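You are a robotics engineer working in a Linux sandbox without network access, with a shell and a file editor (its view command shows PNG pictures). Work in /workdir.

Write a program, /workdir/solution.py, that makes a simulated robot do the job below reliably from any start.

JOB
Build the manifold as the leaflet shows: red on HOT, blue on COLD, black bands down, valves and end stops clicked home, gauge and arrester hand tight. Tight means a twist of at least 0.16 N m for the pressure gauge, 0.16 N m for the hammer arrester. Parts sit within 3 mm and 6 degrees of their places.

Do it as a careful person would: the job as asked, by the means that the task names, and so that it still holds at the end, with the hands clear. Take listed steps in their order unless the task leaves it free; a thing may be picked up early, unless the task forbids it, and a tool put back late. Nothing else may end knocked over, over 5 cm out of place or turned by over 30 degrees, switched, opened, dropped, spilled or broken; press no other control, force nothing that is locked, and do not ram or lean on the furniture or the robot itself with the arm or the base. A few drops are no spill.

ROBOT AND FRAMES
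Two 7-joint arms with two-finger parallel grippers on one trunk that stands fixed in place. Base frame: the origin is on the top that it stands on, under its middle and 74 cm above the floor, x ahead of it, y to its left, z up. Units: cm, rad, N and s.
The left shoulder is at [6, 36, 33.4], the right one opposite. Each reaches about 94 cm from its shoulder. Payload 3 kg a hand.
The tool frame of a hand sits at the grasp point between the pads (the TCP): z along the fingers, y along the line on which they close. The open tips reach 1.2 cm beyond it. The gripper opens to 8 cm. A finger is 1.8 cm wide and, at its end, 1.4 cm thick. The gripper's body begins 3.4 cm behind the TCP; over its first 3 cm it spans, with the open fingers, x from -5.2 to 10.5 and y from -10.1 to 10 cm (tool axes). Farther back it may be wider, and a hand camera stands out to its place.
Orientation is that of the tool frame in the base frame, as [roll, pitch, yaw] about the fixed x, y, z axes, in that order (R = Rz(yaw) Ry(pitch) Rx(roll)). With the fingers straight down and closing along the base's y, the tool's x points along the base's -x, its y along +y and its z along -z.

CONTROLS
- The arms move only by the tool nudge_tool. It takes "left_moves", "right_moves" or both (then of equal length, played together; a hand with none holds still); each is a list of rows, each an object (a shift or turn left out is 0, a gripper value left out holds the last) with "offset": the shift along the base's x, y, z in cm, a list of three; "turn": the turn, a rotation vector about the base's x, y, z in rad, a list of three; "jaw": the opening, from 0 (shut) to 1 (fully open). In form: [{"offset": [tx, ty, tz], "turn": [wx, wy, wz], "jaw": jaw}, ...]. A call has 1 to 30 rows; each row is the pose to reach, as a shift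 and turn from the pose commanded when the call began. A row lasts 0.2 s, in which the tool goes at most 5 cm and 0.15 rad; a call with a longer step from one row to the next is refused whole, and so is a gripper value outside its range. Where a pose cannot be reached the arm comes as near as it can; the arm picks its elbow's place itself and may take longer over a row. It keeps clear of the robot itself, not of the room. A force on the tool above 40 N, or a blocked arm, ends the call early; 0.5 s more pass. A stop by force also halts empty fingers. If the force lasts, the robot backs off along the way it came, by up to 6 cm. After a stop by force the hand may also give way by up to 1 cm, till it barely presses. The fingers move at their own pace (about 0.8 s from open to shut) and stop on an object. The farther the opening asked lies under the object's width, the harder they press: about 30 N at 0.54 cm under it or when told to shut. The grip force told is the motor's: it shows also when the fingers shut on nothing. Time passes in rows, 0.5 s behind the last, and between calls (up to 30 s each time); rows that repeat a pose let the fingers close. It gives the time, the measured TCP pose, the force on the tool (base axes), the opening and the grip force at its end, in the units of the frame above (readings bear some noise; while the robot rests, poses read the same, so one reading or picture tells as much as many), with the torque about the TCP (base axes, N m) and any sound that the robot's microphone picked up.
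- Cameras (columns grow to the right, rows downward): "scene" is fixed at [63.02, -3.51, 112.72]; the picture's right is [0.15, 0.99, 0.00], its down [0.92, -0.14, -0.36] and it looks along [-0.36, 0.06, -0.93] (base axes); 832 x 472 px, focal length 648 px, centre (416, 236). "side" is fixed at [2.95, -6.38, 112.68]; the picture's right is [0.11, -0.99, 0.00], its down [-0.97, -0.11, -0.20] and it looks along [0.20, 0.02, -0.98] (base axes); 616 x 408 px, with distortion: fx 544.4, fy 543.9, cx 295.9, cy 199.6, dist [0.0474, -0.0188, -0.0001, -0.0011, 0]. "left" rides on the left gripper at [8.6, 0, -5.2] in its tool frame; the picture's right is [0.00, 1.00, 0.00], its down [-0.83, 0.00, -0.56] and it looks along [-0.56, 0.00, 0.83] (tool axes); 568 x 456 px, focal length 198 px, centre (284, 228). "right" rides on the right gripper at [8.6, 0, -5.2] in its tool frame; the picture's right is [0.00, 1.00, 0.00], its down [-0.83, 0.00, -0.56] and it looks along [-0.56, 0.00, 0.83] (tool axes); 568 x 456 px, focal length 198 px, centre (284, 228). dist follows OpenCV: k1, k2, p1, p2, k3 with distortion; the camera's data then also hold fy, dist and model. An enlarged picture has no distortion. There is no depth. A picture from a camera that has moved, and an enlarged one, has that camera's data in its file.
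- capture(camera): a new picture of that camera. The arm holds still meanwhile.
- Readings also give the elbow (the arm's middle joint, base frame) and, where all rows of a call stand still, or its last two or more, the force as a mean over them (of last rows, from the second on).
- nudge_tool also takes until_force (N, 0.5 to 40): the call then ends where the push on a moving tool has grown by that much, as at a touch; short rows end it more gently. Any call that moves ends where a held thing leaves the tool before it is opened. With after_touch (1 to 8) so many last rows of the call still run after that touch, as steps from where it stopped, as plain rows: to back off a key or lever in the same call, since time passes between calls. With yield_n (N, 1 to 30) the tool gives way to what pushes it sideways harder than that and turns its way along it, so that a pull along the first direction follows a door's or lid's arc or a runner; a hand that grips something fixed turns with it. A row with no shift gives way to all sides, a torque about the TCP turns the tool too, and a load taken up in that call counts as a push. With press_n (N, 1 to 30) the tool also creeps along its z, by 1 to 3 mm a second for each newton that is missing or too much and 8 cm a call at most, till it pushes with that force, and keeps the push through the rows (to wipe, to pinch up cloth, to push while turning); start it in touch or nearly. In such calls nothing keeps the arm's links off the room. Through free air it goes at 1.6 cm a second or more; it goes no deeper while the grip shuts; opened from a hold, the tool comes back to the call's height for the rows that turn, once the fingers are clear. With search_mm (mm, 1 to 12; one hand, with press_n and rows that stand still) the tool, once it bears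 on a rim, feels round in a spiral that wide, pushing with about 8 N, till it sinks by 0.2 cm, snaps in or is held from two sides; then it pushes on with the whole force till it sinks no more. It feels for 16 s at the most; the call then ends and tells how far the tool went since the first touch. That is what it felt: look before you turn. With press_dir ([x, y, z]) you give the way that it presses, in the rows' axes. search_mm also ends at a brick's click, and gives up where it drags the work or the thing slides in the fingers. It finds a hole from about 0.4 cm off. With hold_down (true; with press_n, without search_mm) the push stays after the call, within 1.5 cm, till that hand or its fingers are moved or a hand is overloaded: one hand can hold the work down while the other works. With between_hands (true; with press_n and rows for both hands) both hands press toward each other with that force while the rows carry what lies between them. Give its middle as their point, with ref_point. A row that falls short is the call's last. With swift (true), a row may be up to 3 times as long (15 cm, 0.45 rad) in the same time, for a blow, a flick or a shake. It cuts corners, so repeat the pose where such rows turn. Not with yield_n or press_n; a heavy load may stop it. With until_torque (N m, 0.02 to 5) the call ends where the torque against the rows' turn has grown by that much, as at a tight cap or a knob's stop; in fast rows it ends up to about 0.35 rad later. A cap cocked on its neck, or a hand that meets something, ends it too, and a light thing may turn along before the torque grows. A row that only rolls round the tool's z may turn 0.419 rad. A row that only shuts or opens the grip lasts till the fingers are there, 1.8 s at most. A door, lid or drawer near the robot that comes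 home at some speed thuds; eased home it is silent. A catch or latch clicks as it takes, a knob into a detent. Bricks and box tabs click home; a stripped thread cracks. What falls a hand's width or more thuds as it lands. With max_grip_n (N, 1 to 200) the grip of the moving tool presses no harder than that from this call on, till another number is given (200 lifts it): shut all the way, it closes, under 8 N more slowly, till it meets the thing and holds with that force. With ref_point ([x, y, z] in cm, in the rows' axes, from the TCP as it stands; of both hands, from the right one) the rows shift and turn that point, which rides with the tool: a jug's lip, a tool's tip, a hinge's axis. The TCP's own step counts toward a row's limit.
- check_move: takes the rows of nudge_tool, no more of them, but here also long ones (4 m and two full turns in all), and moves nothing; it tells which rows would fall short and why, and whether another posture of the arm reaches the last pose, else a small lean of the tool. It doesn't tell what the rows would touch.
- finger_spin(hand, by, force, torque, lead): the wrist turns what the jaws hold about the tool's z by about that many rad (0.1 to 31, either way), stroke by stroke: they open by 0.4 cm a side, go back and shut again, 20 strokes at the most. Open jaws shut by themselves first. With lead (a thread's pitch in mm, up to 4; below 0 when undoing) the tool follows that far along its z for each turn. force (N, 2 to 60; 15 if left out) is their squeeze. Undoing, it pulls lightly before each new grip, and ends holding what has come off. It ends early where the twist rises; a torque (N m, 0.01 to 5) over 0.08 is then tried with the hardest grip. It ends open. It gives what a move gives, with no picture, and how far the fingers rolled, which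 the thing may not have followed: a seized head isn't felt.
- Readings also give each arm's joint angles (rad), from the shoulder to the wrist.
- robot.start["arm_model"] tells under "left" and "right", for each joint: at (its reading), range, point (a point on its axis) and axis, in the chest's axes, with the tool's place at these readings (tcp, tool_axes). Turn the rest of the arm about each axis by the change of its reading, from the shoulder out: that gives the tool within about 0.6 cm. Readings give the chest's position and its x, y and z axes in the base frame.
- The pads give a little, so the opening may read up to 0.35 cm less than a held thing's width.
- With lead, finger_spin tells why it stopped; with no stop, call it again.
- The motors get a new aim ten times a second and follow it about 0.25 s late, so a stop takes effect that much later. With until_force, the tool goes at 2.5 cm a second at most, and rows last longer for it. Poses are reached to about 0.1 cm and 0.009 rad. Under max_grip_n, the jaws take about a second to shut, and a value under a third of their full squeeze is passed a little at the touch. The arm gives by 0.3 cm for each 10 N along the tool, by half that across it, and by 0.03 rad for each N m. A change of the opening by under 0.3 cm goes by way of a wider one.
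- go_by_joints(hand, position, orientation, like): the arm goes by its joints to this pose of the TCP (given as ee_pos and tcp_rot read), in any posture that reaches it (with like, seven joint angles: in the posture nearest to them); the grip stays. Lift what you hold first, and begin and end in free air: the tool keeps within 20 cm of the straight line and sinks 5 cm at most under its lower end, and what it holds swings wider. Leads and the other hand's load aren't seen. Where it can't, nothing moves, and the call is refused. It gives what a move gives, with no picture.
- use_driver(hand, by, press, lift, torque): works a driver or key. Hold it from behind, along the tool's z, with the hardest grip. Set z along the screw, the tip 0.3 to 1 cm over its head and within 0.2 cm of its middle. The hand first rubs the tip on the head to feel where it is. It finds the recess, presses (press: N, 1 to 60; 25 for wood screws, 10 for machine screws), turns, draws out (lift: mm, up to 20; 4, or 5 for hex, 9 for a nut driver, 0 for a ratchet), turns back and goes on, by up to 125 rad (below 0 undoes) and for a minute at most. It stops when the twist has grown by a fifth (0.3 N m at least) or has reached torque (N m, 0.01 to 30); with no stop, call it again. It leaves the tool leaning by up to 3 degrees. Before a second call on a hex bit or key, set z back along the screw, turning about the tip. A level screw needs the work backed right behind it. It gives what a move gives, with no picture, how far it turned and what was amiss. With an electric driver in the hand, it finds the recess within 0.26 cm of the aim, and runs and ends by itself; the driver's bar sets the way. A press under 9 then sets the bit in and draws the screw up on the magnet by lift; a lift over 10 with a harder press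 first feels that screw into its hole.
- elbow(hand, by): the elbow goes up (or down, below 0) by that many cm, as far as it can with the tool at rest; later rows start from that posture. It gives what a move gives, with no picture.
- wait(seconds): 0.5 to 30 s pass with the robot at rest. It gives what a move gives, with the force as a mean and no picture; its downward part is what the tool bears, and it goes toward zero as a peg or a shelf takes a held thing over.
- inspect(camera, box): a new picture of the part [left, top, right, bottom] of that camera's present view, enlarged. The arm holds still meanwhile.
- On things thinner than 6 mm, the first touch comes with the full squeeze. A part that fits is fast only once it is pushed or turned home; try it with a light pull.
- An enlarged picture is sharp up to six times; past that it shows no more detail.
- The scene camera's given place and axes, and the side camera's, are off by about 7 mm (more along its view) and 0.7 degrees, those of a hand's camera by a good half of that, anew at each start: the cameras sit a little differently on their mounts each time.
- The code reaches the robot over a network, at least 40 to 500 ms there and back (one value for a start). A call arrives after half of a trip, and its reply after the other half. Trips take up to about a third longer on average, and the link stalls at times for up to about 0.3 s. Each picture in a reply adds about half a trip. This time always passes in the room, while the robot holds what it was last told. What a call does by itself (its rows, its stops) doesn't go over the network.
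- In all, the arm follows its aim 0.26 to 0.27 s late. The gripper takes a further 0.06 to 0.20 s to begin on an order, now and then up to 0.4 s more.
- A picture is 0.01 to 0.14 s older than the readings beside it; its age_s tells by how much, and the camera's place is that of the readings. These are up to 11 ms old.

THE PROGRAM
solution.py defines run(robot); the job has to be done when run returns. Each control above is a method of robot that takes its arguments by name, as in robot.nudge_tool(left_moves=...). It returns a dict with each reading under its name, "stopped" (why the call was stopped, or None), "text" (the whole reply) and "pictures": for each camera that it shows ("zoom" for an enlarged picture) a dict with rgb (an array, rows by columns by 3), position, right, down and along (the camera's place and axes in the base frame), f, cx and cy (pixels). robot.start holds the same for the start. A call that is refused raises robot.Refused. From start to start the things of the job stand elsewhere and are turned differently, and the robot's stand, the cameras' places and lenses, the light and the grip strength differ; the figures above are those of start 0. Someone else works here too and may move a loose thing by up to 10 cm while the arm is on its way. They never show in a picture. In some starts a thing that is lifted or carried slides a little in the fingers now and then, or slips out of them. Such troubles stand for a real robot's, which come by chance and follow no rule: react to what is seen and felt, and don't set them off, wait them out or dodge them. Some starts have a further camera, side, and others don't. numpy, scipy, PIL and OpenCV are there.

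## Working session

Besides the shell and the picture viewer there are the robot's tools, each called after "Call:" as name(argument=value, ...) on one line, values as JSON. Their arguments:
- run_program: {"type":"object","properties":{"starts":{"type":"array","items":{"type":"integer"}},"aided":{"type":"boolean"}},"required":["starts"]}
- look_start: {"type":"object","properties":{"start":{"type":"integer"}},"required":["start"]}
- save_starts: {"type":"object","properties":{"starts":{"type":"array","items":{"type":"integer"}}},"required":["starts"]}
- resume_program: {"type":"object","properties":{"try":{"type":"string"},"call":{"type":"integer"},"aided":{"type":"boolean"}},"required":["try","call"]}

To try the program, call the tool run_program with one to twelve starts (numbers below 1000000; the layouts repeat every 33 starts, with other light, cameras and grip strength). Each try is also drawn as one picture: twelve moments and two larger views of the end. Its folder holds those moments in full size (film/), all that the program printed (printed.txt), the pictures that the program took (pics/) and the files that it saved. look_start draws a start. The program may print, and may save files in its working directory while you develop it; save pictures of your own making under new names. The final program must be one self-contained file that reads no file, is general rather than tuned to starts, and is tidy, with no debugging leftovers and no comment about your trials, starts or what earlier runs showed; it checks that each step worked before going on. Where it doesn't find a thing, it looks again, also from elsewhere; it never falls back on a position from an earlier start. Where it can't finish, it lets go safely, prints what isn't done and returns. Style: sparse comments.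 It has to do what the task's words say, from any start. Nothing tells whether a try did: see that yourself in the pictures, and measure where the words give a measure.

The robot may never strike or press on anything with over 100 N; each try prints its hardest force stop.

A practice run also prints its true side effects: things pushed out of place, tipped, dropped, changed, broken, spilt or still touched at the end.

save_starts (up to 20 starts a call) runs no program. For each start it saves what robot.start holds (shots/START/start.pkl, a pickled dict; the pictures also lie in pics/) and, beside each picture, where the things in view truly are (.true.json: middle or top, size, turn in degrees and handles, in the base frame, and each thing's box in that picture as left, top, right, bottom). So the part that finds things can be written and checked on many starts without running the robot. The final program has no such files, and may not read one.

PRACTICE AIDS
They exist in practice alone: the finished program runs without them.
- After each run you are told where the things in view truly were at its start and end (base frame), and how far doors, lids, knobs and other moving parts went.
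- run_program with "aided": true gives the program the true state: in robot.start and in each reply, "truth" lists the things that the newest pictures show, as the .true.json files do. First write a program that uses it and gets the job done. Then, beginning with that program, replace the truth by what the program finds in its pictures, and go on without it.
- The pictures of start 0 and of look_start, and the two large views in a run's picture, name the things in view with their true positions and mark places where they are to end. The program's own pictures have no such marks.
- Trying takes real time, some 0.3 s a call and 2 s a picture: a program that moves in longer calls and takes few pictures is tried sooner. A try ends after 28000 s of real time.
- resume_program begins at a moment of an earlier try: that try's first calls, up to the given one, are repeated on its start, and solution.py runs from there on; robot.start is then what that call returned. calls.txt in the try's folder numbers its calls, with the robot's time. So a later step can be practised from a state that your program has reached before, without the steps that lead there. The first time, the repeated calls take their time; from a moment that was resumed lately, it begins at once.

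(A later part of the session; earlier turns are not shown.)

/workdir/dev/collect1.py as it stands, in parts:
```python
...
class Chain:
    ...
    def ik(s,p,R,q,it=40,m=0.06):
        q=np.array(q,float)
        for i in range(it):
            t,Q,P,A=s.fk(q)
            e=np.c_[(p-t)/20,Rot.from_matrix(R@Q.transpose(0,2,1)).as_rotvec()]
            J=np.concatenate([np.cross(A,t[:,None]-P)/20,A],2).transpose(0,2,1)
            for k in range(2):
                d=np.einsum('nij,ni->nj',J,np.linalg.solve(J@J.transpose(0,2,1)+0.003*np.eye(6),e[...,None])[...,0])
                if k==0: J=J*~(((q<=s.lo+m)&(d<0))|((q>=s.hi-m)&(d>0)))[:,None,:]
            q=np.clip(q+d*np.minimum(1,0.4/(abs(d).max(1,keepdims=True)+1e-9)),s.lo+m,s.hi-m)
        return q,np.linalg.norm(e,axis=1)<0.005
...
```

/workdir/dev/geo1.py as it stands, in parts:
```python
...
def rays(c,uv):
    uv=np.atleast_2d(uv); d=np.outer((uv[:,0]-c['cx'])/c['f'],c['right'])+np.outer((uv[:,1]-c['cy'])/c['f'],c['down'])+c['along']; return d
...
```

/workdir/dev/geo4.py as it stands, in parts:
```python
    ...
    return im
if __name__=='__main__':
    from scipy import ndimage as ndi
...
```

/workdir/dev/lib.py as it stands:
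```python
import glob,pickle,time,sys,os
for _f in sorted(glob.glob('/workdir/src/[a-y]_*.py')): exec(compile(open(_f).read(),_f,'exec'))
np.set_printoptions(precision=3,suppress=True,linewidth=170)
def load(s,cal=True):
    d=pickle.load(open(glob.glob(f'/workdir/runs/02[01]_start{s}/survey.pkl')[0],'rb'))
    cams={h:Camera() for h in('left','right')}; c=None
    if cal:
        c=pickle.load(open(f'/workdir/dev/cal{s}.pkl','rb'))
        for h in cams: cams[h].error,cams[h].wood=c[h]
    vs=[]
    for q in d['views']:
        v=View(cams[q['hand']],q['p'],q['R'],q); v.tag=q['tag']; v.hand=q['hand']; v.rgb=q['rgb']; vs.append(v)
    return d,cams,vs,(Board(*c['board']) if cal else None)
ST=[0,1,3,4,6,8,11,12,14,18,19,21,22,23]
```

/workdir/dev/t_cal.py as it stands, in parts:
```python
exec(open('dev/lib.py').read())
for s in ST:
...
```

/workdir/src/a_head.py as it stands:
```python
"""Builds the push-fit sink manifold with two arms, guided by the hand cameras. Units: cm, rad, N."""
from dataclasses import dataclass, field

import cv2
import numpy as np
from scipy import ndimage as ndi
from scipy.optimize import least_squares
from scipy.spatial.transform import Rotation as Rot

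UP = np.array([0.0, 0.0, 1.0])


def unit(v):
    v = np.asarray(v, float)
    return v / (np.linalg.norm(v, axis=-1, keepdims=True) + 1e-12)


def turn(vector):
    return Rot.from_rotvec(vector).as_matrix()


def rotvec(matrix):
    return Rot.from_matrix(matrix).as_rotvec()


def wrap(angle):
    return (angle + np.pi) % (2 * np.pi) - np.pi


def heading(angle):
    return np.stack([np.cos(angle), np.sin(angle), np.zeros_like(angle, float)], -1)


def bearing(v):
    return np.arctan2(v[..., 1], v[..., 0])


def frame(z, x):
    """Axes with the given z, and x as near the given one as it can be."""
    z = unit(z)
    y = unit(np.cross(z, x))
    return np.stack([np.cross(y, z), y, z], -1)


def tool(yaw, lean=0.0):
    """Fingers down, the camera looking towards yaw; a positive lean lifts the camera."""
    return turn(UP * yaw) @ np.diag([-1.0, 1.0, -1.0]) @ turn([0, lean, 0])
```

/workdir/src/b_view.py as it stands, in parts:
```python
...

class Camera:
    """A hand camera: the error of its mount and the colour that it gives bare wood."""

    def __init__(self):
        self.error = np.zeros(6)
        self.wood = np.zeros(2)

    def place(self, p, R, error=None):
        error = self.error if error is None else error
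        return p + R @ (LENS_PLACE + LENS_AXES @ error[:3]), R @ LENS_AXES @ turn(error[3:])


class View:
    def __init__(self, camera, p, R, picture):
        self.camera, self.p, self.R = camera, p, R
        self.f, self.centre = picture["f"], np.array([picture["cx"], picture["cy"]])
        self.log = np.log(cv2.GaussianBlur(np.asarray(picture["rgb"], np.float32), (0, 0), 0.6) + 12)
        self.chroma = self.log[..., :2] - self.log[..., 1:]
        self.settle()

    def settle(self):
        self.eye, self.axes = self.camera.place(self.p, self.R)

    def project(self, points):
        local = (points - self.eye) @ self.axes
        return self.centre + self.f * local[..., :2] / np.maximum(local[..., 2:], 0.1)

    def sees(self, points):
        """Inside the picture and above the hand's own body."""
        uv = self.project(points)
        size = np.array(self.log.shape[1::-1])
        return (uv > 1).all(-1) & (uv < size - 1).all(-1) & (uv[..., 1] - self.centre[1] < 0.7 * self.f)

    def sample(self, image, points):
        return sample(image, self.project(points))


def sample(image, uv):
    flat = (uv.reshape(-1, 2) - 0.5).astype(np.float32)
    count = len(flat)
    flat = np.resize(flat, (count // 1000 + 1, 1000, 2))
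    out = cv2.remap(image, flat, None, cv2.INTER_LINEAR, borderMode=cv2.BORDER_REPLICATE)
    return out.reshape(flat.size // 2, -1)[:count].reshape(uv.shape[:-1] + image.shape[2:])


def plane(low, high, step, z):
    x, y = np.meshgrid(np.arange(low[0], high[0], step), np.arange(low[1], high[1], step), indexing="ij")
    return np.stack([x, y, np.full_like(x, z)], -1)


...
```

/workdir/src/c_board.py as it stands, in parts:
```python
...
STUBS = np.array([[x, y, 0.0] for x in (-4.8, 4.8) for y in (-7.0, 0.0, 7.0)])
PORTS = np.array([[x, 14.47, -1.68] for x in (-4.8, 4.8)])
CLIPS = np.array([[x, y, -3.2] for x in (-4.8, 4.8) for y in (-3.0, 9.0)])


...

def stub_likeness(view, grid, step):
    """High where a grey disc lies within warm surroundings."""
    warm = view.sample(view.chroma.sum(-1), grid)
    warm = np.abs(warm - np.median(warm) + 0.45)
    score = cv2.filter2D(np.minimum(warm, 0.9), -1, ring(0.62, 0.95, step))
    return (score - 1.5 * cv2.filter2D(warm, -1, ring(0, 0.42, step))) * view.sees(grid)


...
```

View /workdir/v/a.png

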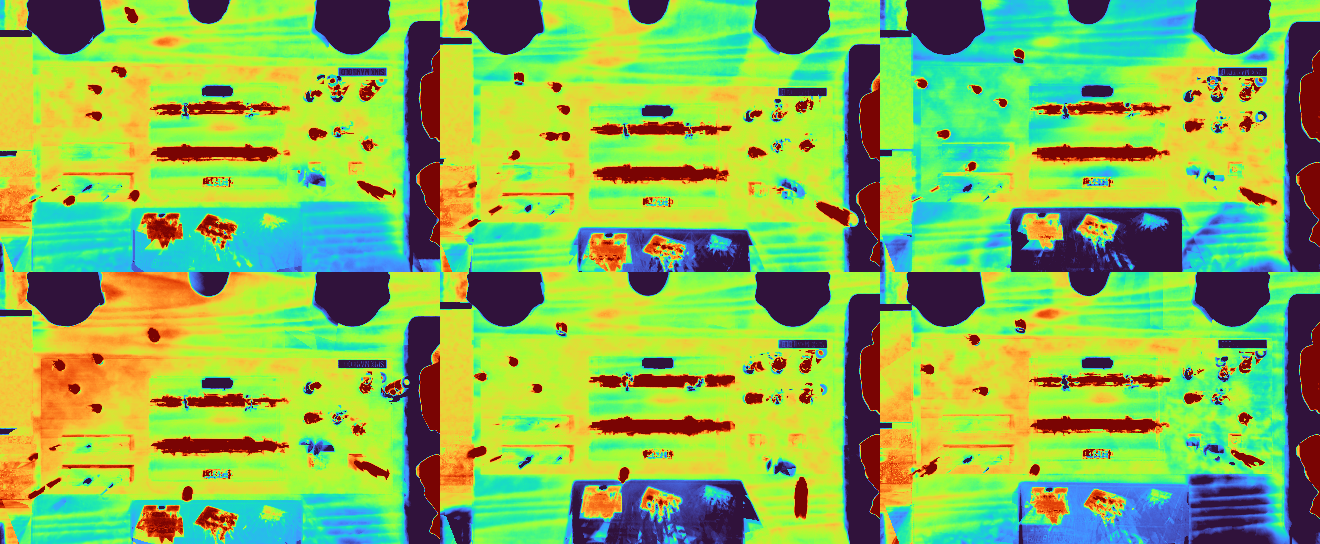

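```bash
cd /workdir
python - <<'E'
s=open('src/b_view.py').read()
s=s.replace('''class Camera:''','''BRASS, COPPER, RED, BLUE, WHITE, BLACK, PAINT, WOOD = range(8)


def ramp(x, low, high):
    return np.clip((x - low) / (high - low), 0, 1)


class Camera:''')
s=s.replace('''        self.settle()

    def settle''','''        self.settle()

    @cached_property
    def colours(self):
        """How far each pixel looks like each material, judged against the colour of bare wood."""
        a, b = np.moveaxis(self.chroma - self.camera.wood.astype(np.float32), -1, 0)
        wood = 1 - ramp(np.hypot(a, b), 0.1, 0.2)
        light = self.log[..., 1] - np.median(self.log[::4, ::4, 1][wood[::4, ::4] >= min(0.9, wood[::4, ::4].max())])
        red, blue = ramp(a - 2 * np.maximum(b, 0), 0.25, 0.45), ramp(-b, 0.27, 0.42)
        brass = ramp(b, 0.1, 0.27) * ramp(b - a, -0.05, 0.1)
        copper = ramp(a, 0.13, 0.25) * ramp(a - b, -0.05, 0.08) * (1 - red)
        white = ramp(-a - b, 0.1, 0.24) * ramp(light, -0.25, 0.1) * (1 - blue)
        black = ramp(-light, 0.45, 0.95) * ramp(-a - b, -0.25, 0) * (1 - blue)
        return np.dstack([brass, copper, red, blue, white, black, np.maximum(red, blue), wood * (1 - black)])

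    def settle''')
s=s.replace('''        """Inside the picture and above the hand's own body."""
        uv = self.project(points)
        size = np.array(self.log.shape[1::-1])
        return (uv > 1).all(-1) & (uv < size - 1).all(-1) & (uv[..., 1] - self.centre[1] < 0.7 * self.f)
''','''        return self.shows(self.project(points))

    def shows(self, uv):
        """Inside the picture and clear of the hand's own fingers and body."""
        u, v = uv[..., 0], uv[..., 1]
        limit = np.where(np.abs(u - self.centre[0]) < 0.33 * self.f, 0.68, 0.28) * self.f + self.centre[1]
        return (u > 1) & (v > 1) & (u < self.log.shape[1] - 1) & (v < np.minimum(self.log.shape[0] - 1, limit))
''')
open('src/b_view.py','w').write(s)
s=open('src/a_head.py').read()
s=s.replace("from dataclasses import dataclass, field\n","from dataclasses import dataclass, replace\nfrom functools import cached_property\n")
open('src/a_head.py','w').write(s)
E
cat > src/c_parts.py <<'E'
# ---------------------------------------------------------------- the parts


class Shape:
    """A stack of cylinders (from, to, radius, side colour, end colour) along z, measured from the foot."""

    def __init__(self, name, *stack):
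        self.name, self.stack = name, np.array(stack, float)
        self.length, self.radius = self.stack[:, 1].max(), self.stack[:, 2].max()

    @cached_property
    def skin(self):
        """Points, normals and colours spread evenly over the surface, and the area that each stands for."""
        area = 0.06 * self.radius * self.length ** 0.5
        rows = []
        for low, high, r, side, end in self.stack:
            n = int(2 * np.pi * r * (high - low) / area + 0.5)
            out = heading(2.4 * np.arange(n))
            rows.append(np.c_[out * r + np.outer(low + (high - low) * (np.arange(n) + 0.5) / max(n, 1), UP), out, np.full(n, side)])
            n = int(np.pi * r * r / area + 0.5)
            disc = heading(2.4 * np.arange(n)) * r * np.sqrt((np.arange(n)[:, None] + 0.5) / n)
            for z, way in ((low, -1), (high, 1)):
                rows.append(np.c_[disc + UP * z, np.tile(UP * way, (n, 1)), np.full(n, end)])
        rows = np.concatenate(rows)
        probe = rows[:, None, :3] + 0.02 * rows[:, None, 3:6]
        inside = (probe[..., 2] > self.stack[:, 0]) & (probe[..., 2] < self.stack[:, 1]) & (np.hypot(probe[..., 0], probe[..., 1]) < self.stack[:, 2])
        rows = rows[~inside.any(1)]
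        return rows[:, :3].astype(np.float32), rows[:, 3:6].astype(np.float32), rows[:, 6].astype(int), area

    def hit(self, eye, rays):
        """The colour that each ray meets first, or WOOD where it passes by (all in the shape's own axes)."""
        low, high, r, side, end = self.stack.T
        flat = (rays[:, :2] ** 2).sum(1, keepdims=True) + 1e-12
        middle = -(rays[:, :2] @ eye[:2])[:, None] / flat
        square = middle ** 2 - (eye[:2] @ eye[:2] - r ** 2) / flat
        half = np.sqrt(np.maximum(square, 0))
        ends = (np.stack([low, high])[:, None] - eye[2]) / rays[:, 2:]
        enter = np.maximum(middle - half, ends.min(0))
        enter[(square < 0) | (enter > np.minimum(middle + half, ends.max(0)))] = np.inf
        colour = np.where(middle - half > ends.min(0), side, end)[np.arange(len(rays)), enter.argmin(1)]
        return np.where(np.isinf(enter.min(1)), WOOD, colour).astype(int)


THREAD = [(0, 1.1, 0.66, BRASS, BRASS), (1.1, 1.9, 0.93, BRASS, BRASS)]
GAUGE = Shape("gauge", *THREAD, (1.9, 3.0, 0.5, BRASS, BRASS), (3.0, 5.39, 2.5, BLACK, BLACK), (5.0, 5.4, 2.2, WHITE, WHITE))
ARRESTER = Shape("arrester", *THREAD, (1.9, 2.4, 1.0, COPPER, COPPER), (2.4, 9.2, 1.4, COPPER, COPPER),
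                 (9.2, 9.65, 1.17, COPPER, COPPER), (9.65, 9.95, 0.7, COPPER, COPPER))
VALVE = Shape("valve", (0, 0.2, 1.2, WHITE, WHITE), (0.2, 2.1, 1.35, BRASS, BRASS), (0.6, 1.5, 1.42, PAINT, PAINT),
              (2.1, 4.1, 1.4, BRASS, BRASS), (4.1, 5.75, 1.17, BRASS, BRASS), (5.75, 6.0, 1.08, WHITE, WHITE),
              (-0.01, 6.01, 0.62, BLACK, BLACK))
RISER = Shape("riser", (0, 7.8, 0.635, PAINT, PAINT), (2.0, 2.6, 0.645, BLACK, BLACK))
STOP = Shape("end stop", (0, 0.25, 1.05, WHITE, WHITE), (0.25, 2.3, 1.15, BRASS, BRASS), (2.3, 2.5, 1.05, BRASS, BRASS),
             (-0.01, 1.0, 0.62, BLACK, BLACK))
SHAPES = (GAUGE, ARRESTER, VALVE, RISER, STOP)
HANDLE = np.array([[x, y, z] for x in (2.1, 2.4) for y in np.linspace(-1.35, 1.35, 10) for z in (2.85, 3.1, 3.35)])


@dataclass(eq=False)
class Part:
    """A shape at its foot p, with axes R: z along it, and for a valve x towards the handle."""
    shape: Shape
    p: np.ndarray
    R: np.ndarray
    colour: int = None
    match: float = 0.0

    def at(self, height):
        return self.p + self.R[:, 2] * height

    @property
    def middle(self):
        return self.at(self.shape.length / 2)

    @property
    def upright(self):
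        return self.R[2, 2] > 0.97

    def hulls(self, grow=0.0):
        """Its convex pieces, each as points around it."""
        spokes = heading(np.linspace(0, 2 * np.pi, 16, endpoint=False))
        pieces = [np.r_[spokes * (r + grow) + UP * (low - grow), spokes * (r + grow) + UP * (high + grow)]
                  for low, high, r in self.shape.stack[:, :3]]
        if self.shape is VALVE:
            pieces.append(box([1.0 - grow, -1.5 - grow, 2.6 - grow], [2.5 + grow, 1.5 + grow, 3.6 + grow]))
        return [self.p + piece @ self.R.T for piece in pieces]


def box(low, high):
    return np.array([[x, y, z] for x in (low[0], high[0]) for y in (low[1], high[1]) for z in (low[2], high[2])], float)


def cover(view, hulls):
    mask = np.zeros(view.log.shape[:2], np.uint8)
    for hull in hulls:
        if ((hull - view.eye) @ view.axes[:, 2]).min() > 1:
            cv2.fillConvexPoly(mask, cv2.convexHull(np.rint(view.project(hull) - 0.5).astype(np.int32)), 1)
    return mask > 0


class Search:
    """Finds parts by trying poses of their shapes against the colours in several views."""

    def __init__(self, views, known=()):
        self.views, self.maps = views, []
        self.random = np.random.default_rng(0)
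        for view in views:
            colours = view.colours
            worth = 1.25 * colours[..., :WOOD] - 0.75 * colours[..., WOOD:] - 0.25
            worth[..., [BRASS, COPPER]] += 0.6 * colours[..., [WHITE]]
            worth[..., BRASS] += 0.5 * colours[..., COPPER]
            worth[cover(view, known)] = 0
            self.maps.append(cv2.GaussianBlur(worth, (0, 0), view.f / 300))

    def explain(self, part):
        for view, worth in zip(self.views, self.maps):
            mask = cover(view, part.hulls(0.1))
            worth[mask] = np.minimum(worth[mask], 0)

    def seeds(self, low, high):
        found = []
        partness = [np.ascontiguousarray(np.maximum(m[..., :WHITE].max(-1), 0.7 * m[..., BLACK])) for m in self.maps]
        for z in (1.5, 2.6, 4.0, 5.5):
            grid = plane(low, high, 0.3, z)
            total, count = 0, 0
            for view, image in zip(self.views, partness):
                uv = view.project(grid)
                seen = view.shows(uv) * self.weight(view, grid)
                total, count = total + seen * sample(image, uv), count + seen
            score = ndi.gaussian_filter(total / (count + 0.3), 1.2)
            peaks = (score == ndi.maximum_filter(score, 7)) & (score > 0.15)
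            found += zip(score[peaks], grid[peaks])
        kept = []
        for _, point in sorted(found, key=lambda entry: -entry[0]):
            if all(np.linalg.norm((point - other)[:2]) > 1.5 for other in kept):
                kept.append(point)
        return kept

    @staticmethod
    def weight(view, points):
        offset = view.eye - points
        distance = np.linalg.norm(offset, axis=-1)
        return np.minimum(view.f / distance / 10, 1) ** 2 * ramp(offset[..., 2] / distance, 0.2, 0.6)

    def best_views(self, point):
        weights = np.array([self.weight(v, point) * v.sees(point) for v in self.views])
        return [(k, weights[k]) for k in np.argsort(-weights)[:6] if weights[k] > 0.05]

    def score(self, shape, middles, axes, chosen, only=None):
        """For each pose, the mean worth of the pixels that the shape would cover, and the area of that."""
        points, normals, colours, area = shape.skin
        R = frame(axes, [0.8, 0.6, 0.013]).astype(np.float32)
        world = (points - np.float32(UP * shape.length / 2)) @ R.transpose(0, 2, 1) + np.float32(middles)[:, None]
        total, weights = 0, 1e-6
        for k, trust in chosen:
            view, worth = self.views[k], self.maps[k]
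            towards = np.einsum("nij,ni->nj", R, unit(view.eye - middles))
            uv = view.project(world)
            weight = np.maximum(towards @ normals.T, 0) * trust * (1 if only is None else colours == only)
            u, v = uv[..., 0].astype(int).clip(0, worth.shape[1] - 1), uv[..., 1].astype(int).clip(0, worth.shape[0] - 1)
            total, weights = total + (weight * view.shows(uv) * worth[v, u, colours]).sum(1), weights + weight.sum(1)
        return total / weights, weights * area / sum(trust for _, trust in chosen)

    def try_shape(self, shape, seed, chosen):
        """The best standing, upside-down or lying pose of the shape near the seed."""
        rng, best = self.random, []
        for rise, count in ((1, 80), (-1, 40), (0, 400)):
            axes = heading(rng.uniform(0, 7, count)) * (1 - abs(rise)) + UP * rise
            middles = seed + rng.normal(0, 0.3 * shape.radius + 0.2, (count, 3))
            middles += axes * rng.uniform(-0.4, 0.4, (count, 1)) * shape.length
            rest = shape.length / 2 if rise else shape.radius
            middles[:, 2] = rest + rng.choice([0, 0.9, 0.9, 0.9, 2.8], count)
            for spread in (0.4, 0.3, 0.2, 0.12, 0.07, 0):
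                match = self.score(shape, middles, axes, chosen)[0]
                top = np.argsort(-match)[:6]
                if spread == 0 or (spread < 0.4 and match.max() < 0):
                    break
                picks = np.r_[top, np.repeat(top, [18, 10, 6, 4, 3, 3])]
                jitter = rng.normal(0, spread, (2, len(picks), 3)) * (np.arange(len(picks)) >= 6)[:, None]
                middles = middles[picks] + jitter[0]
                axes = unit(axes[picks] + jitter[1] * (1 - abs(rise)) * 2 / shape.length)
                middles[:, 2] = middles[:, 2].clip(rest - 0.3, rest + 3.2)
            p, R = middles[top[0]] - axes[top[0]] * shape.length / 2, frame(axes[top[0]], [0.8, 0.6, 0.013])
            best.append((match[top[0]] + 0.03 * rise, Part(shape, p, R)))
        return max(best, key=lambda entry: entry[0])[1]

    def merit(self, part):
        chosen = self.best_views(part.middle)
        if not chosen:
            return 0.0
        pose = part.shape, part.middle[None], part.R[None, :, 2], chosen
        match, area = self.score(*pose)
        part.match = match[0]
        telling = {VALVE: PAINT, GAUGE: BLACK}.get(part.shape)
        if part.match < 0.3 or (telling and self.score(*pose, only=telling)[0][0] < -0.1):
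            return 0.0
        return (part.match - 0.2) * area[0]

    def dress(self, part):
        """Settles a part's colour, and where a valve's handle points."""
        chosen = self.best_views(part.middle)
        points, normals, colours, _ = part.shape.skin
        painted = colours == PAINT
        votes = np.zeros(WOOD)
        for k, trust in chosen:
            facing = np.maximum(normals[painted] @ (unit(self.views[k].eye - part.middle) @ part.R), 0)
            votes += trust * facing @ self.views[k].sample(self.maps[k], part.p + points[painted] @ part.R.T)
        if painted.any():
            part.colour = RED if votes[RED] > votes[BLUE] else BLUE
        if part.shape is VALVE:
            rolls = part.R @ turn(np.outer(np.arange(0, 2 * np.pi, 0.01), UP))
            world = part.p + HANDLE @ rolls.transpose(0, 2, 1)
            worth = sum(trust * (self.views[k].sample(self.views[k].colours[..., part.colour].copy(), world)
                                 * self.views[k].sees(world)).mean(1) for k, trust in chosen)
            part.R = rolls[ndi.gaussian_filter1d(worth, 8, mode="wrap").argmax()]

    def parts(self, seeds, shapes=SHAPES):
        pool = []
        for seed in seeds:
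            chosen = self.best_views(seed)
            if len(chosen) < min(2, len(self.views)):
                continue
            around = seed + box([-0.6] * 3, [0.6] * 3)
            seen = np.mean([self.views[k].sample(self.views[k].colours, around).mean(0) for k, _ in chosen], 0)
            clues = {GAUGE: seen[BLACK] + seen[WHITE], ARRESTER: seen[COPPER], VALVE: seen[BRASS], RISER: seen[PAINT], STOP: seen[BRASS]}
            pool += [self.try_shape(shape, seed, chosen) for shape in shapes if clues[shape] > 0.13]
        found = []
        while pool:
            merits = [self.merit(part) for part in pool]
            best = pool[int(np.argmax(merits))]
            if max(merits) <= 0:
                break
            self.dress(best)
            self.explain(best)
            found.append(best)
            pool = [part for part, merit in zip(pool, merits) if merit > 0 and np.linalg.norm(part.middle - best.middle) > 1.6]
        return found


E
mv src/c_board.py src/d_board.py
python - <<'E'
s=open('src/d_board.py').read()
s=s.replace("CLIPS = np.array([[x, y, -3.2] for x in (-4.8, 4.8) for y in (-3.0, 9.0)])\n",'''PLATE = box([-11.0, -12.5, -9.88], [13.5, 19.5, -7.08])
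HEADER = Shape("header", (0, 30.5, 1.6, COPPER, COPPER), (6.7, 8.1, 1.95, PAINT, PAINT), (21.7, 23.1, 1.95, PAINT, PAINT))
STUB = Shape("stub", (0, 4.0, 0.635, COPPER, COPPER), (0, 1.6, 0.9, COPPER, COPPER), (3.9, 4.01, 0.557, BLACK, BLACK))
PORT = Shape("port", (0, 2.5, 1.15, BRASS, BRASS), (2.0, 2.51, 0.66, BLACK, BLACK))
''')
s=s.replace('''.T


def stub_likeness''','''.T

    def fittings(self):
        along = frame(heading(self.yaw + np.pi / 2), UP)
        return ([Part(HEADER, self.at([x, -11.2, -5.1]), along) for x in (-4.8, 4.8)]
                + [Part(STUB, self.at(stub - UP * 4), np.eye(3)) for stub in STUBS]
                + [Part(PORT, self.at(port - UP * 2.5), np.eye(3)) for port in PORTS])

    def hulls(self):
        """Everything on it that has a part's colour."""
        labels = [self.at(box([x - 1.3, -0.2, -7.1], [x + 1.3, 7.2, -7.0])) for x in (-9.2, 11.9)]
        return labels + [hull for fitting in self.fittings() for hull in fitting.hulls(0.2)]


def stub_likeness''')
open('src/d_board.py','w').write(s)
E
cat > dev/t_det.py <<'E'
exec(open('dev/lib.py').read())
def draw(v,parts,extra=()):
    im=v.rgb.copy()
    for hs,c in [(p.hulls(),(0,255,0)) for p in parts]+[(extra,(255,0,255))]:
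        cs,_=cv2.findContours(cover(v,hs).astype(np.uint8),cv2.RETR_LIST,cv2.CHAIN_APPROX_NONE); cv2.drawContours(im,cs,-1,c,1)
    return im
if __name__=='__main__':
  for s in [int(a) for a in sys.argv[1:]] or ST:
    d,cams,vs,b=load(s); t=time.time()
    S=Search(vs,b.hulls()); sd=S.seeds((2,-47),(64,b.p[1]+49)); sd=[p for p in sd if not(p[0]-b.p[0]>19.4 and -16<p[1]-b.p[1]<27) and np.hypot(p[0]-6,abs(p[1])-36)>8.5 and np.hypot(p[0],p[1])>6]
    t1=time.time(); ps=S.parts(sd)
    print(s,len(sd),'%.1f %.1f'%(t1-t,time.time()-t1),{sh.name:sum(p.shape is sh for p in ps) for sh in SHAPES},'minmatch',{sh.name[:3]:round(min([p.match for p in ps if p.shape is sh]+[9]),2) for sh in SHAPES}.__repr__().replace('np.float64',''))
    for tr in d['truth']:
        c=np.array(tr['centre'],float)
        if 'valve' in tr['name']: c-=0.5*heading(np.radians(tr['yaw']-90))
        p=min(ps,key=lambda p:np.linalg.norm(p.middle-c)); e=p.middle-c
        dy=np.degrees(wrap(bearing(p.R[:,0])-np.radians(tr['yaw']-90))) if p.shape is VALVE else 0
        if np.linalg.norm(e)>.35 or abs(dy)>6 or p.shape.name not in tr['name'] or {RED:'red',BLUE:'blue',None:''}[p.colour] not in tr['name'] or p.upright!=(tr['tilt']==0): print('   BAD',tr['name'],c,e,round(dy),p.shape.name,p.colour,p.R[:,2])
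    for p in ps:
        if not p.upright or p.match<.45: print('   ?',p.shape.name,p.middle.round(1),p.R[:,2].round(2),round(p.match,2))
  z=[draw(v,ps,b.hulls()) for v in vs if v.tag=='zone']+[draw(vs[1],ps,b.hulls())]
  z=[cv2.resize(i,(568,456)) for i in z]
  cv2.imwrite('v/a.png',np.vstack([np.hstack(z[i:i+3]) for i in(0,3,6,9)])[:,:,::-1])
E
python dev/t_det.py 22
```

```text
22 59 21.7 12.8 {'gauge': 1, 'arrester': 1, 'valve': 2, 'riser': 4, 'end stop': 9} minmatch {'gau': (0.31), 'arr': (0.46), 'val': (0.3), 'ris': (0.3), 'end': (0.4)}
   BAD red riser pipe [ 45.  -34.5   4.8] [ 3.72 -4.42 -2.87] 0 end stop None [0. 0. 1.]
   BAD red riser pipe [ 37.5 -34.5   4.8] [0.076 7.025 0.243] 0 riser 3 [0. 0. 1.]
   BAD blue stop valve [25.799 33.735  3.9  ] [ 0.099 -0.108 -0.67 ] 0 end stop None [0. 0. 1.]
   BAD blue stop valve [25.324 24.665  3.9  ] [ 0.07   0.073 -0.524] 0 end stop None [0. 0. 1.]
   BAD blue stop valve [31.5 32.   3.9] [-5.602  1.627 -0.67 ] 0 end stop None [0. 0. 1.]
   BAD red stop valve [31.5 25.   3.9] [-0.027  0.068 -0.81 ] 0 end stop None [0. 0. 1.]
   BAD push-fit end stop [ 48.9 -13.2   2.2] [ 0.113  0.118 -0.354] 0 end stop None [0. 0. 1.]
   ? gauge [3.2 0.4 4.2] [-0.81 -0.12  0.58] 0.31
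   ? valve [23.9 39.1  3.6] [0. 0. 1.] 0.36
   ? end stop [ 13.4 -16.9   1. ] [-0.92 -0.04  0.4 ] 0.47
   ? end stop [31.5 25.1  3.1] [0. 0. 1.] 0.45
   ? valve [36.4 38.5  3.8] [0. 0. 1.] 0.3
   ? end stop [25.9 33.6  3.2] [0. 0. 1.] 0.4
   ? riser [ 45.1 -20.5   4.8] [0. 0. 1.] 0.38
   ? riser [ 45.1 -27.5   4.7] [0. 0. 1.] 0.38
   ? riser [ 37.6 -27.5   5. ] [0. 0. 1.] 0.39
   ? riser [ 37.5 -20.4   4.8] [0. 0. 1.] 0.3
```

View /workdir/v/a.png

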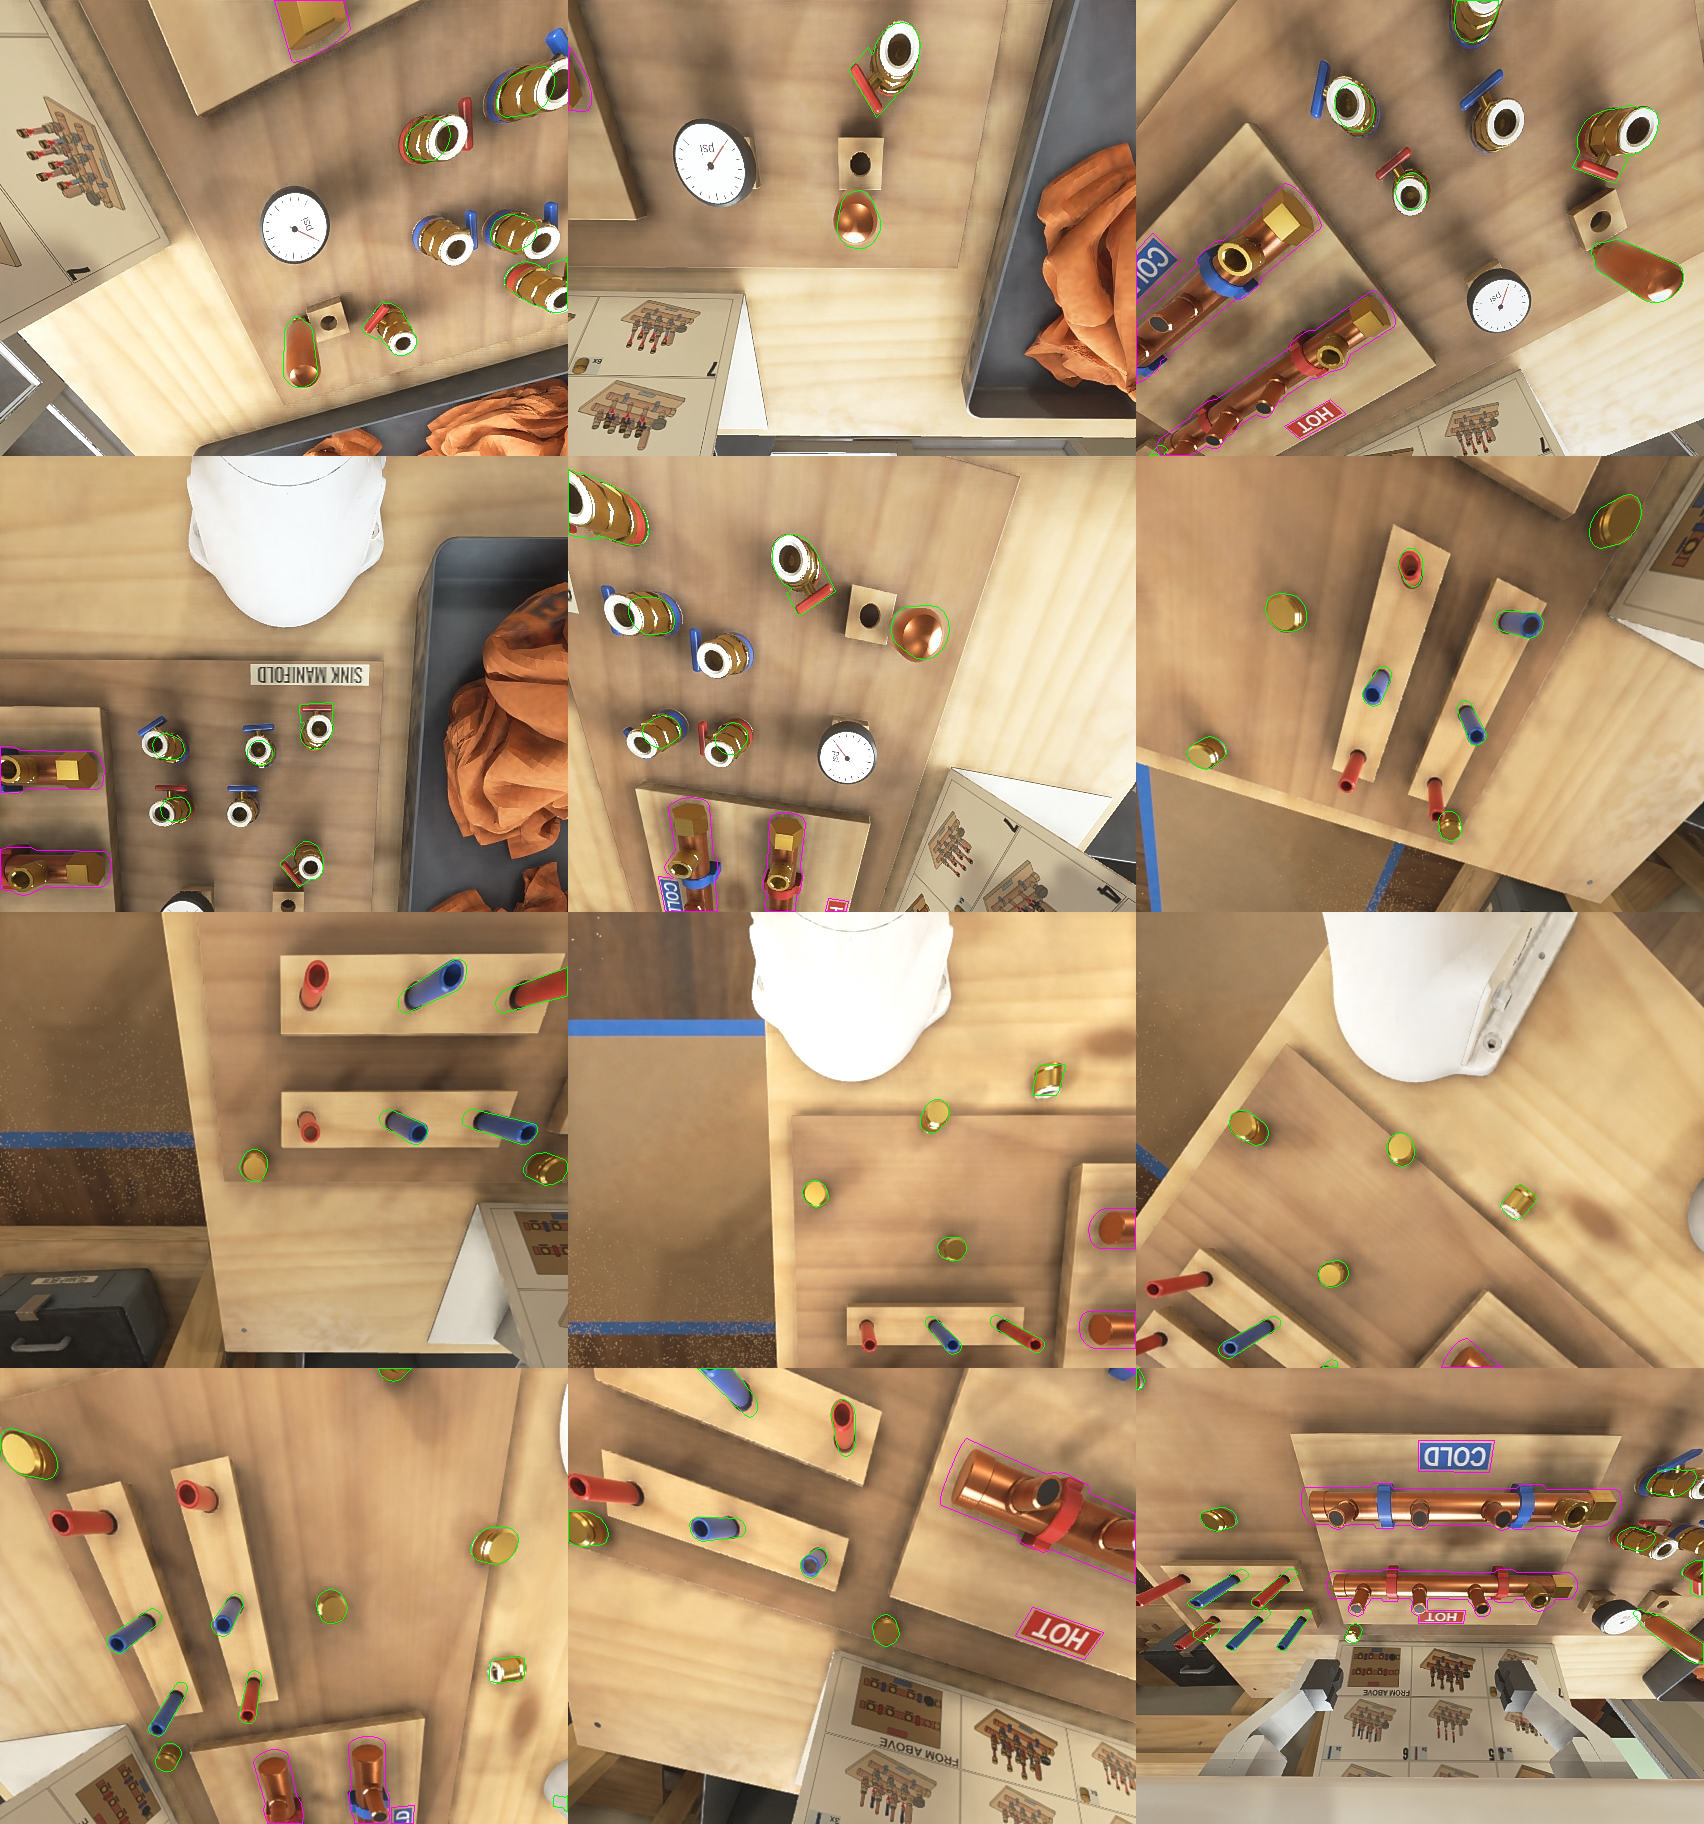

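```bash
cd /workdir; cat > dev/t_cls.py <<'E'
exec(open('dev/lib.py').read())
PAL=np.array([[255,220,0],[255,110,0],[255,0,60],[0,80,255],[255,255,255],[0,255,160],[0,0,0],[70,70,70]],np.float32)
def cls(v): return np.clip(v.colours@PAL,0,255).astype(np.uint8)
if __name__=='__main__':
  out=[]
  for a in sys.argv[1:]:
    s,i=map(int,a.split(':')); d,cams,vs,b=load(s); v=[v for v in vs if v.tag=='zone'][i]
    out.append(np.vstack([v.rgb,cls(v)]))
  cv2.imwrite('v/a.png',np.hstack(out)[:,:,::-1]); print(v.rgb.shape,v.f)
E
python dev/t_cls.py 22:4 22:9 1:4
```

```text
(456, 568, 3) 323.0
```

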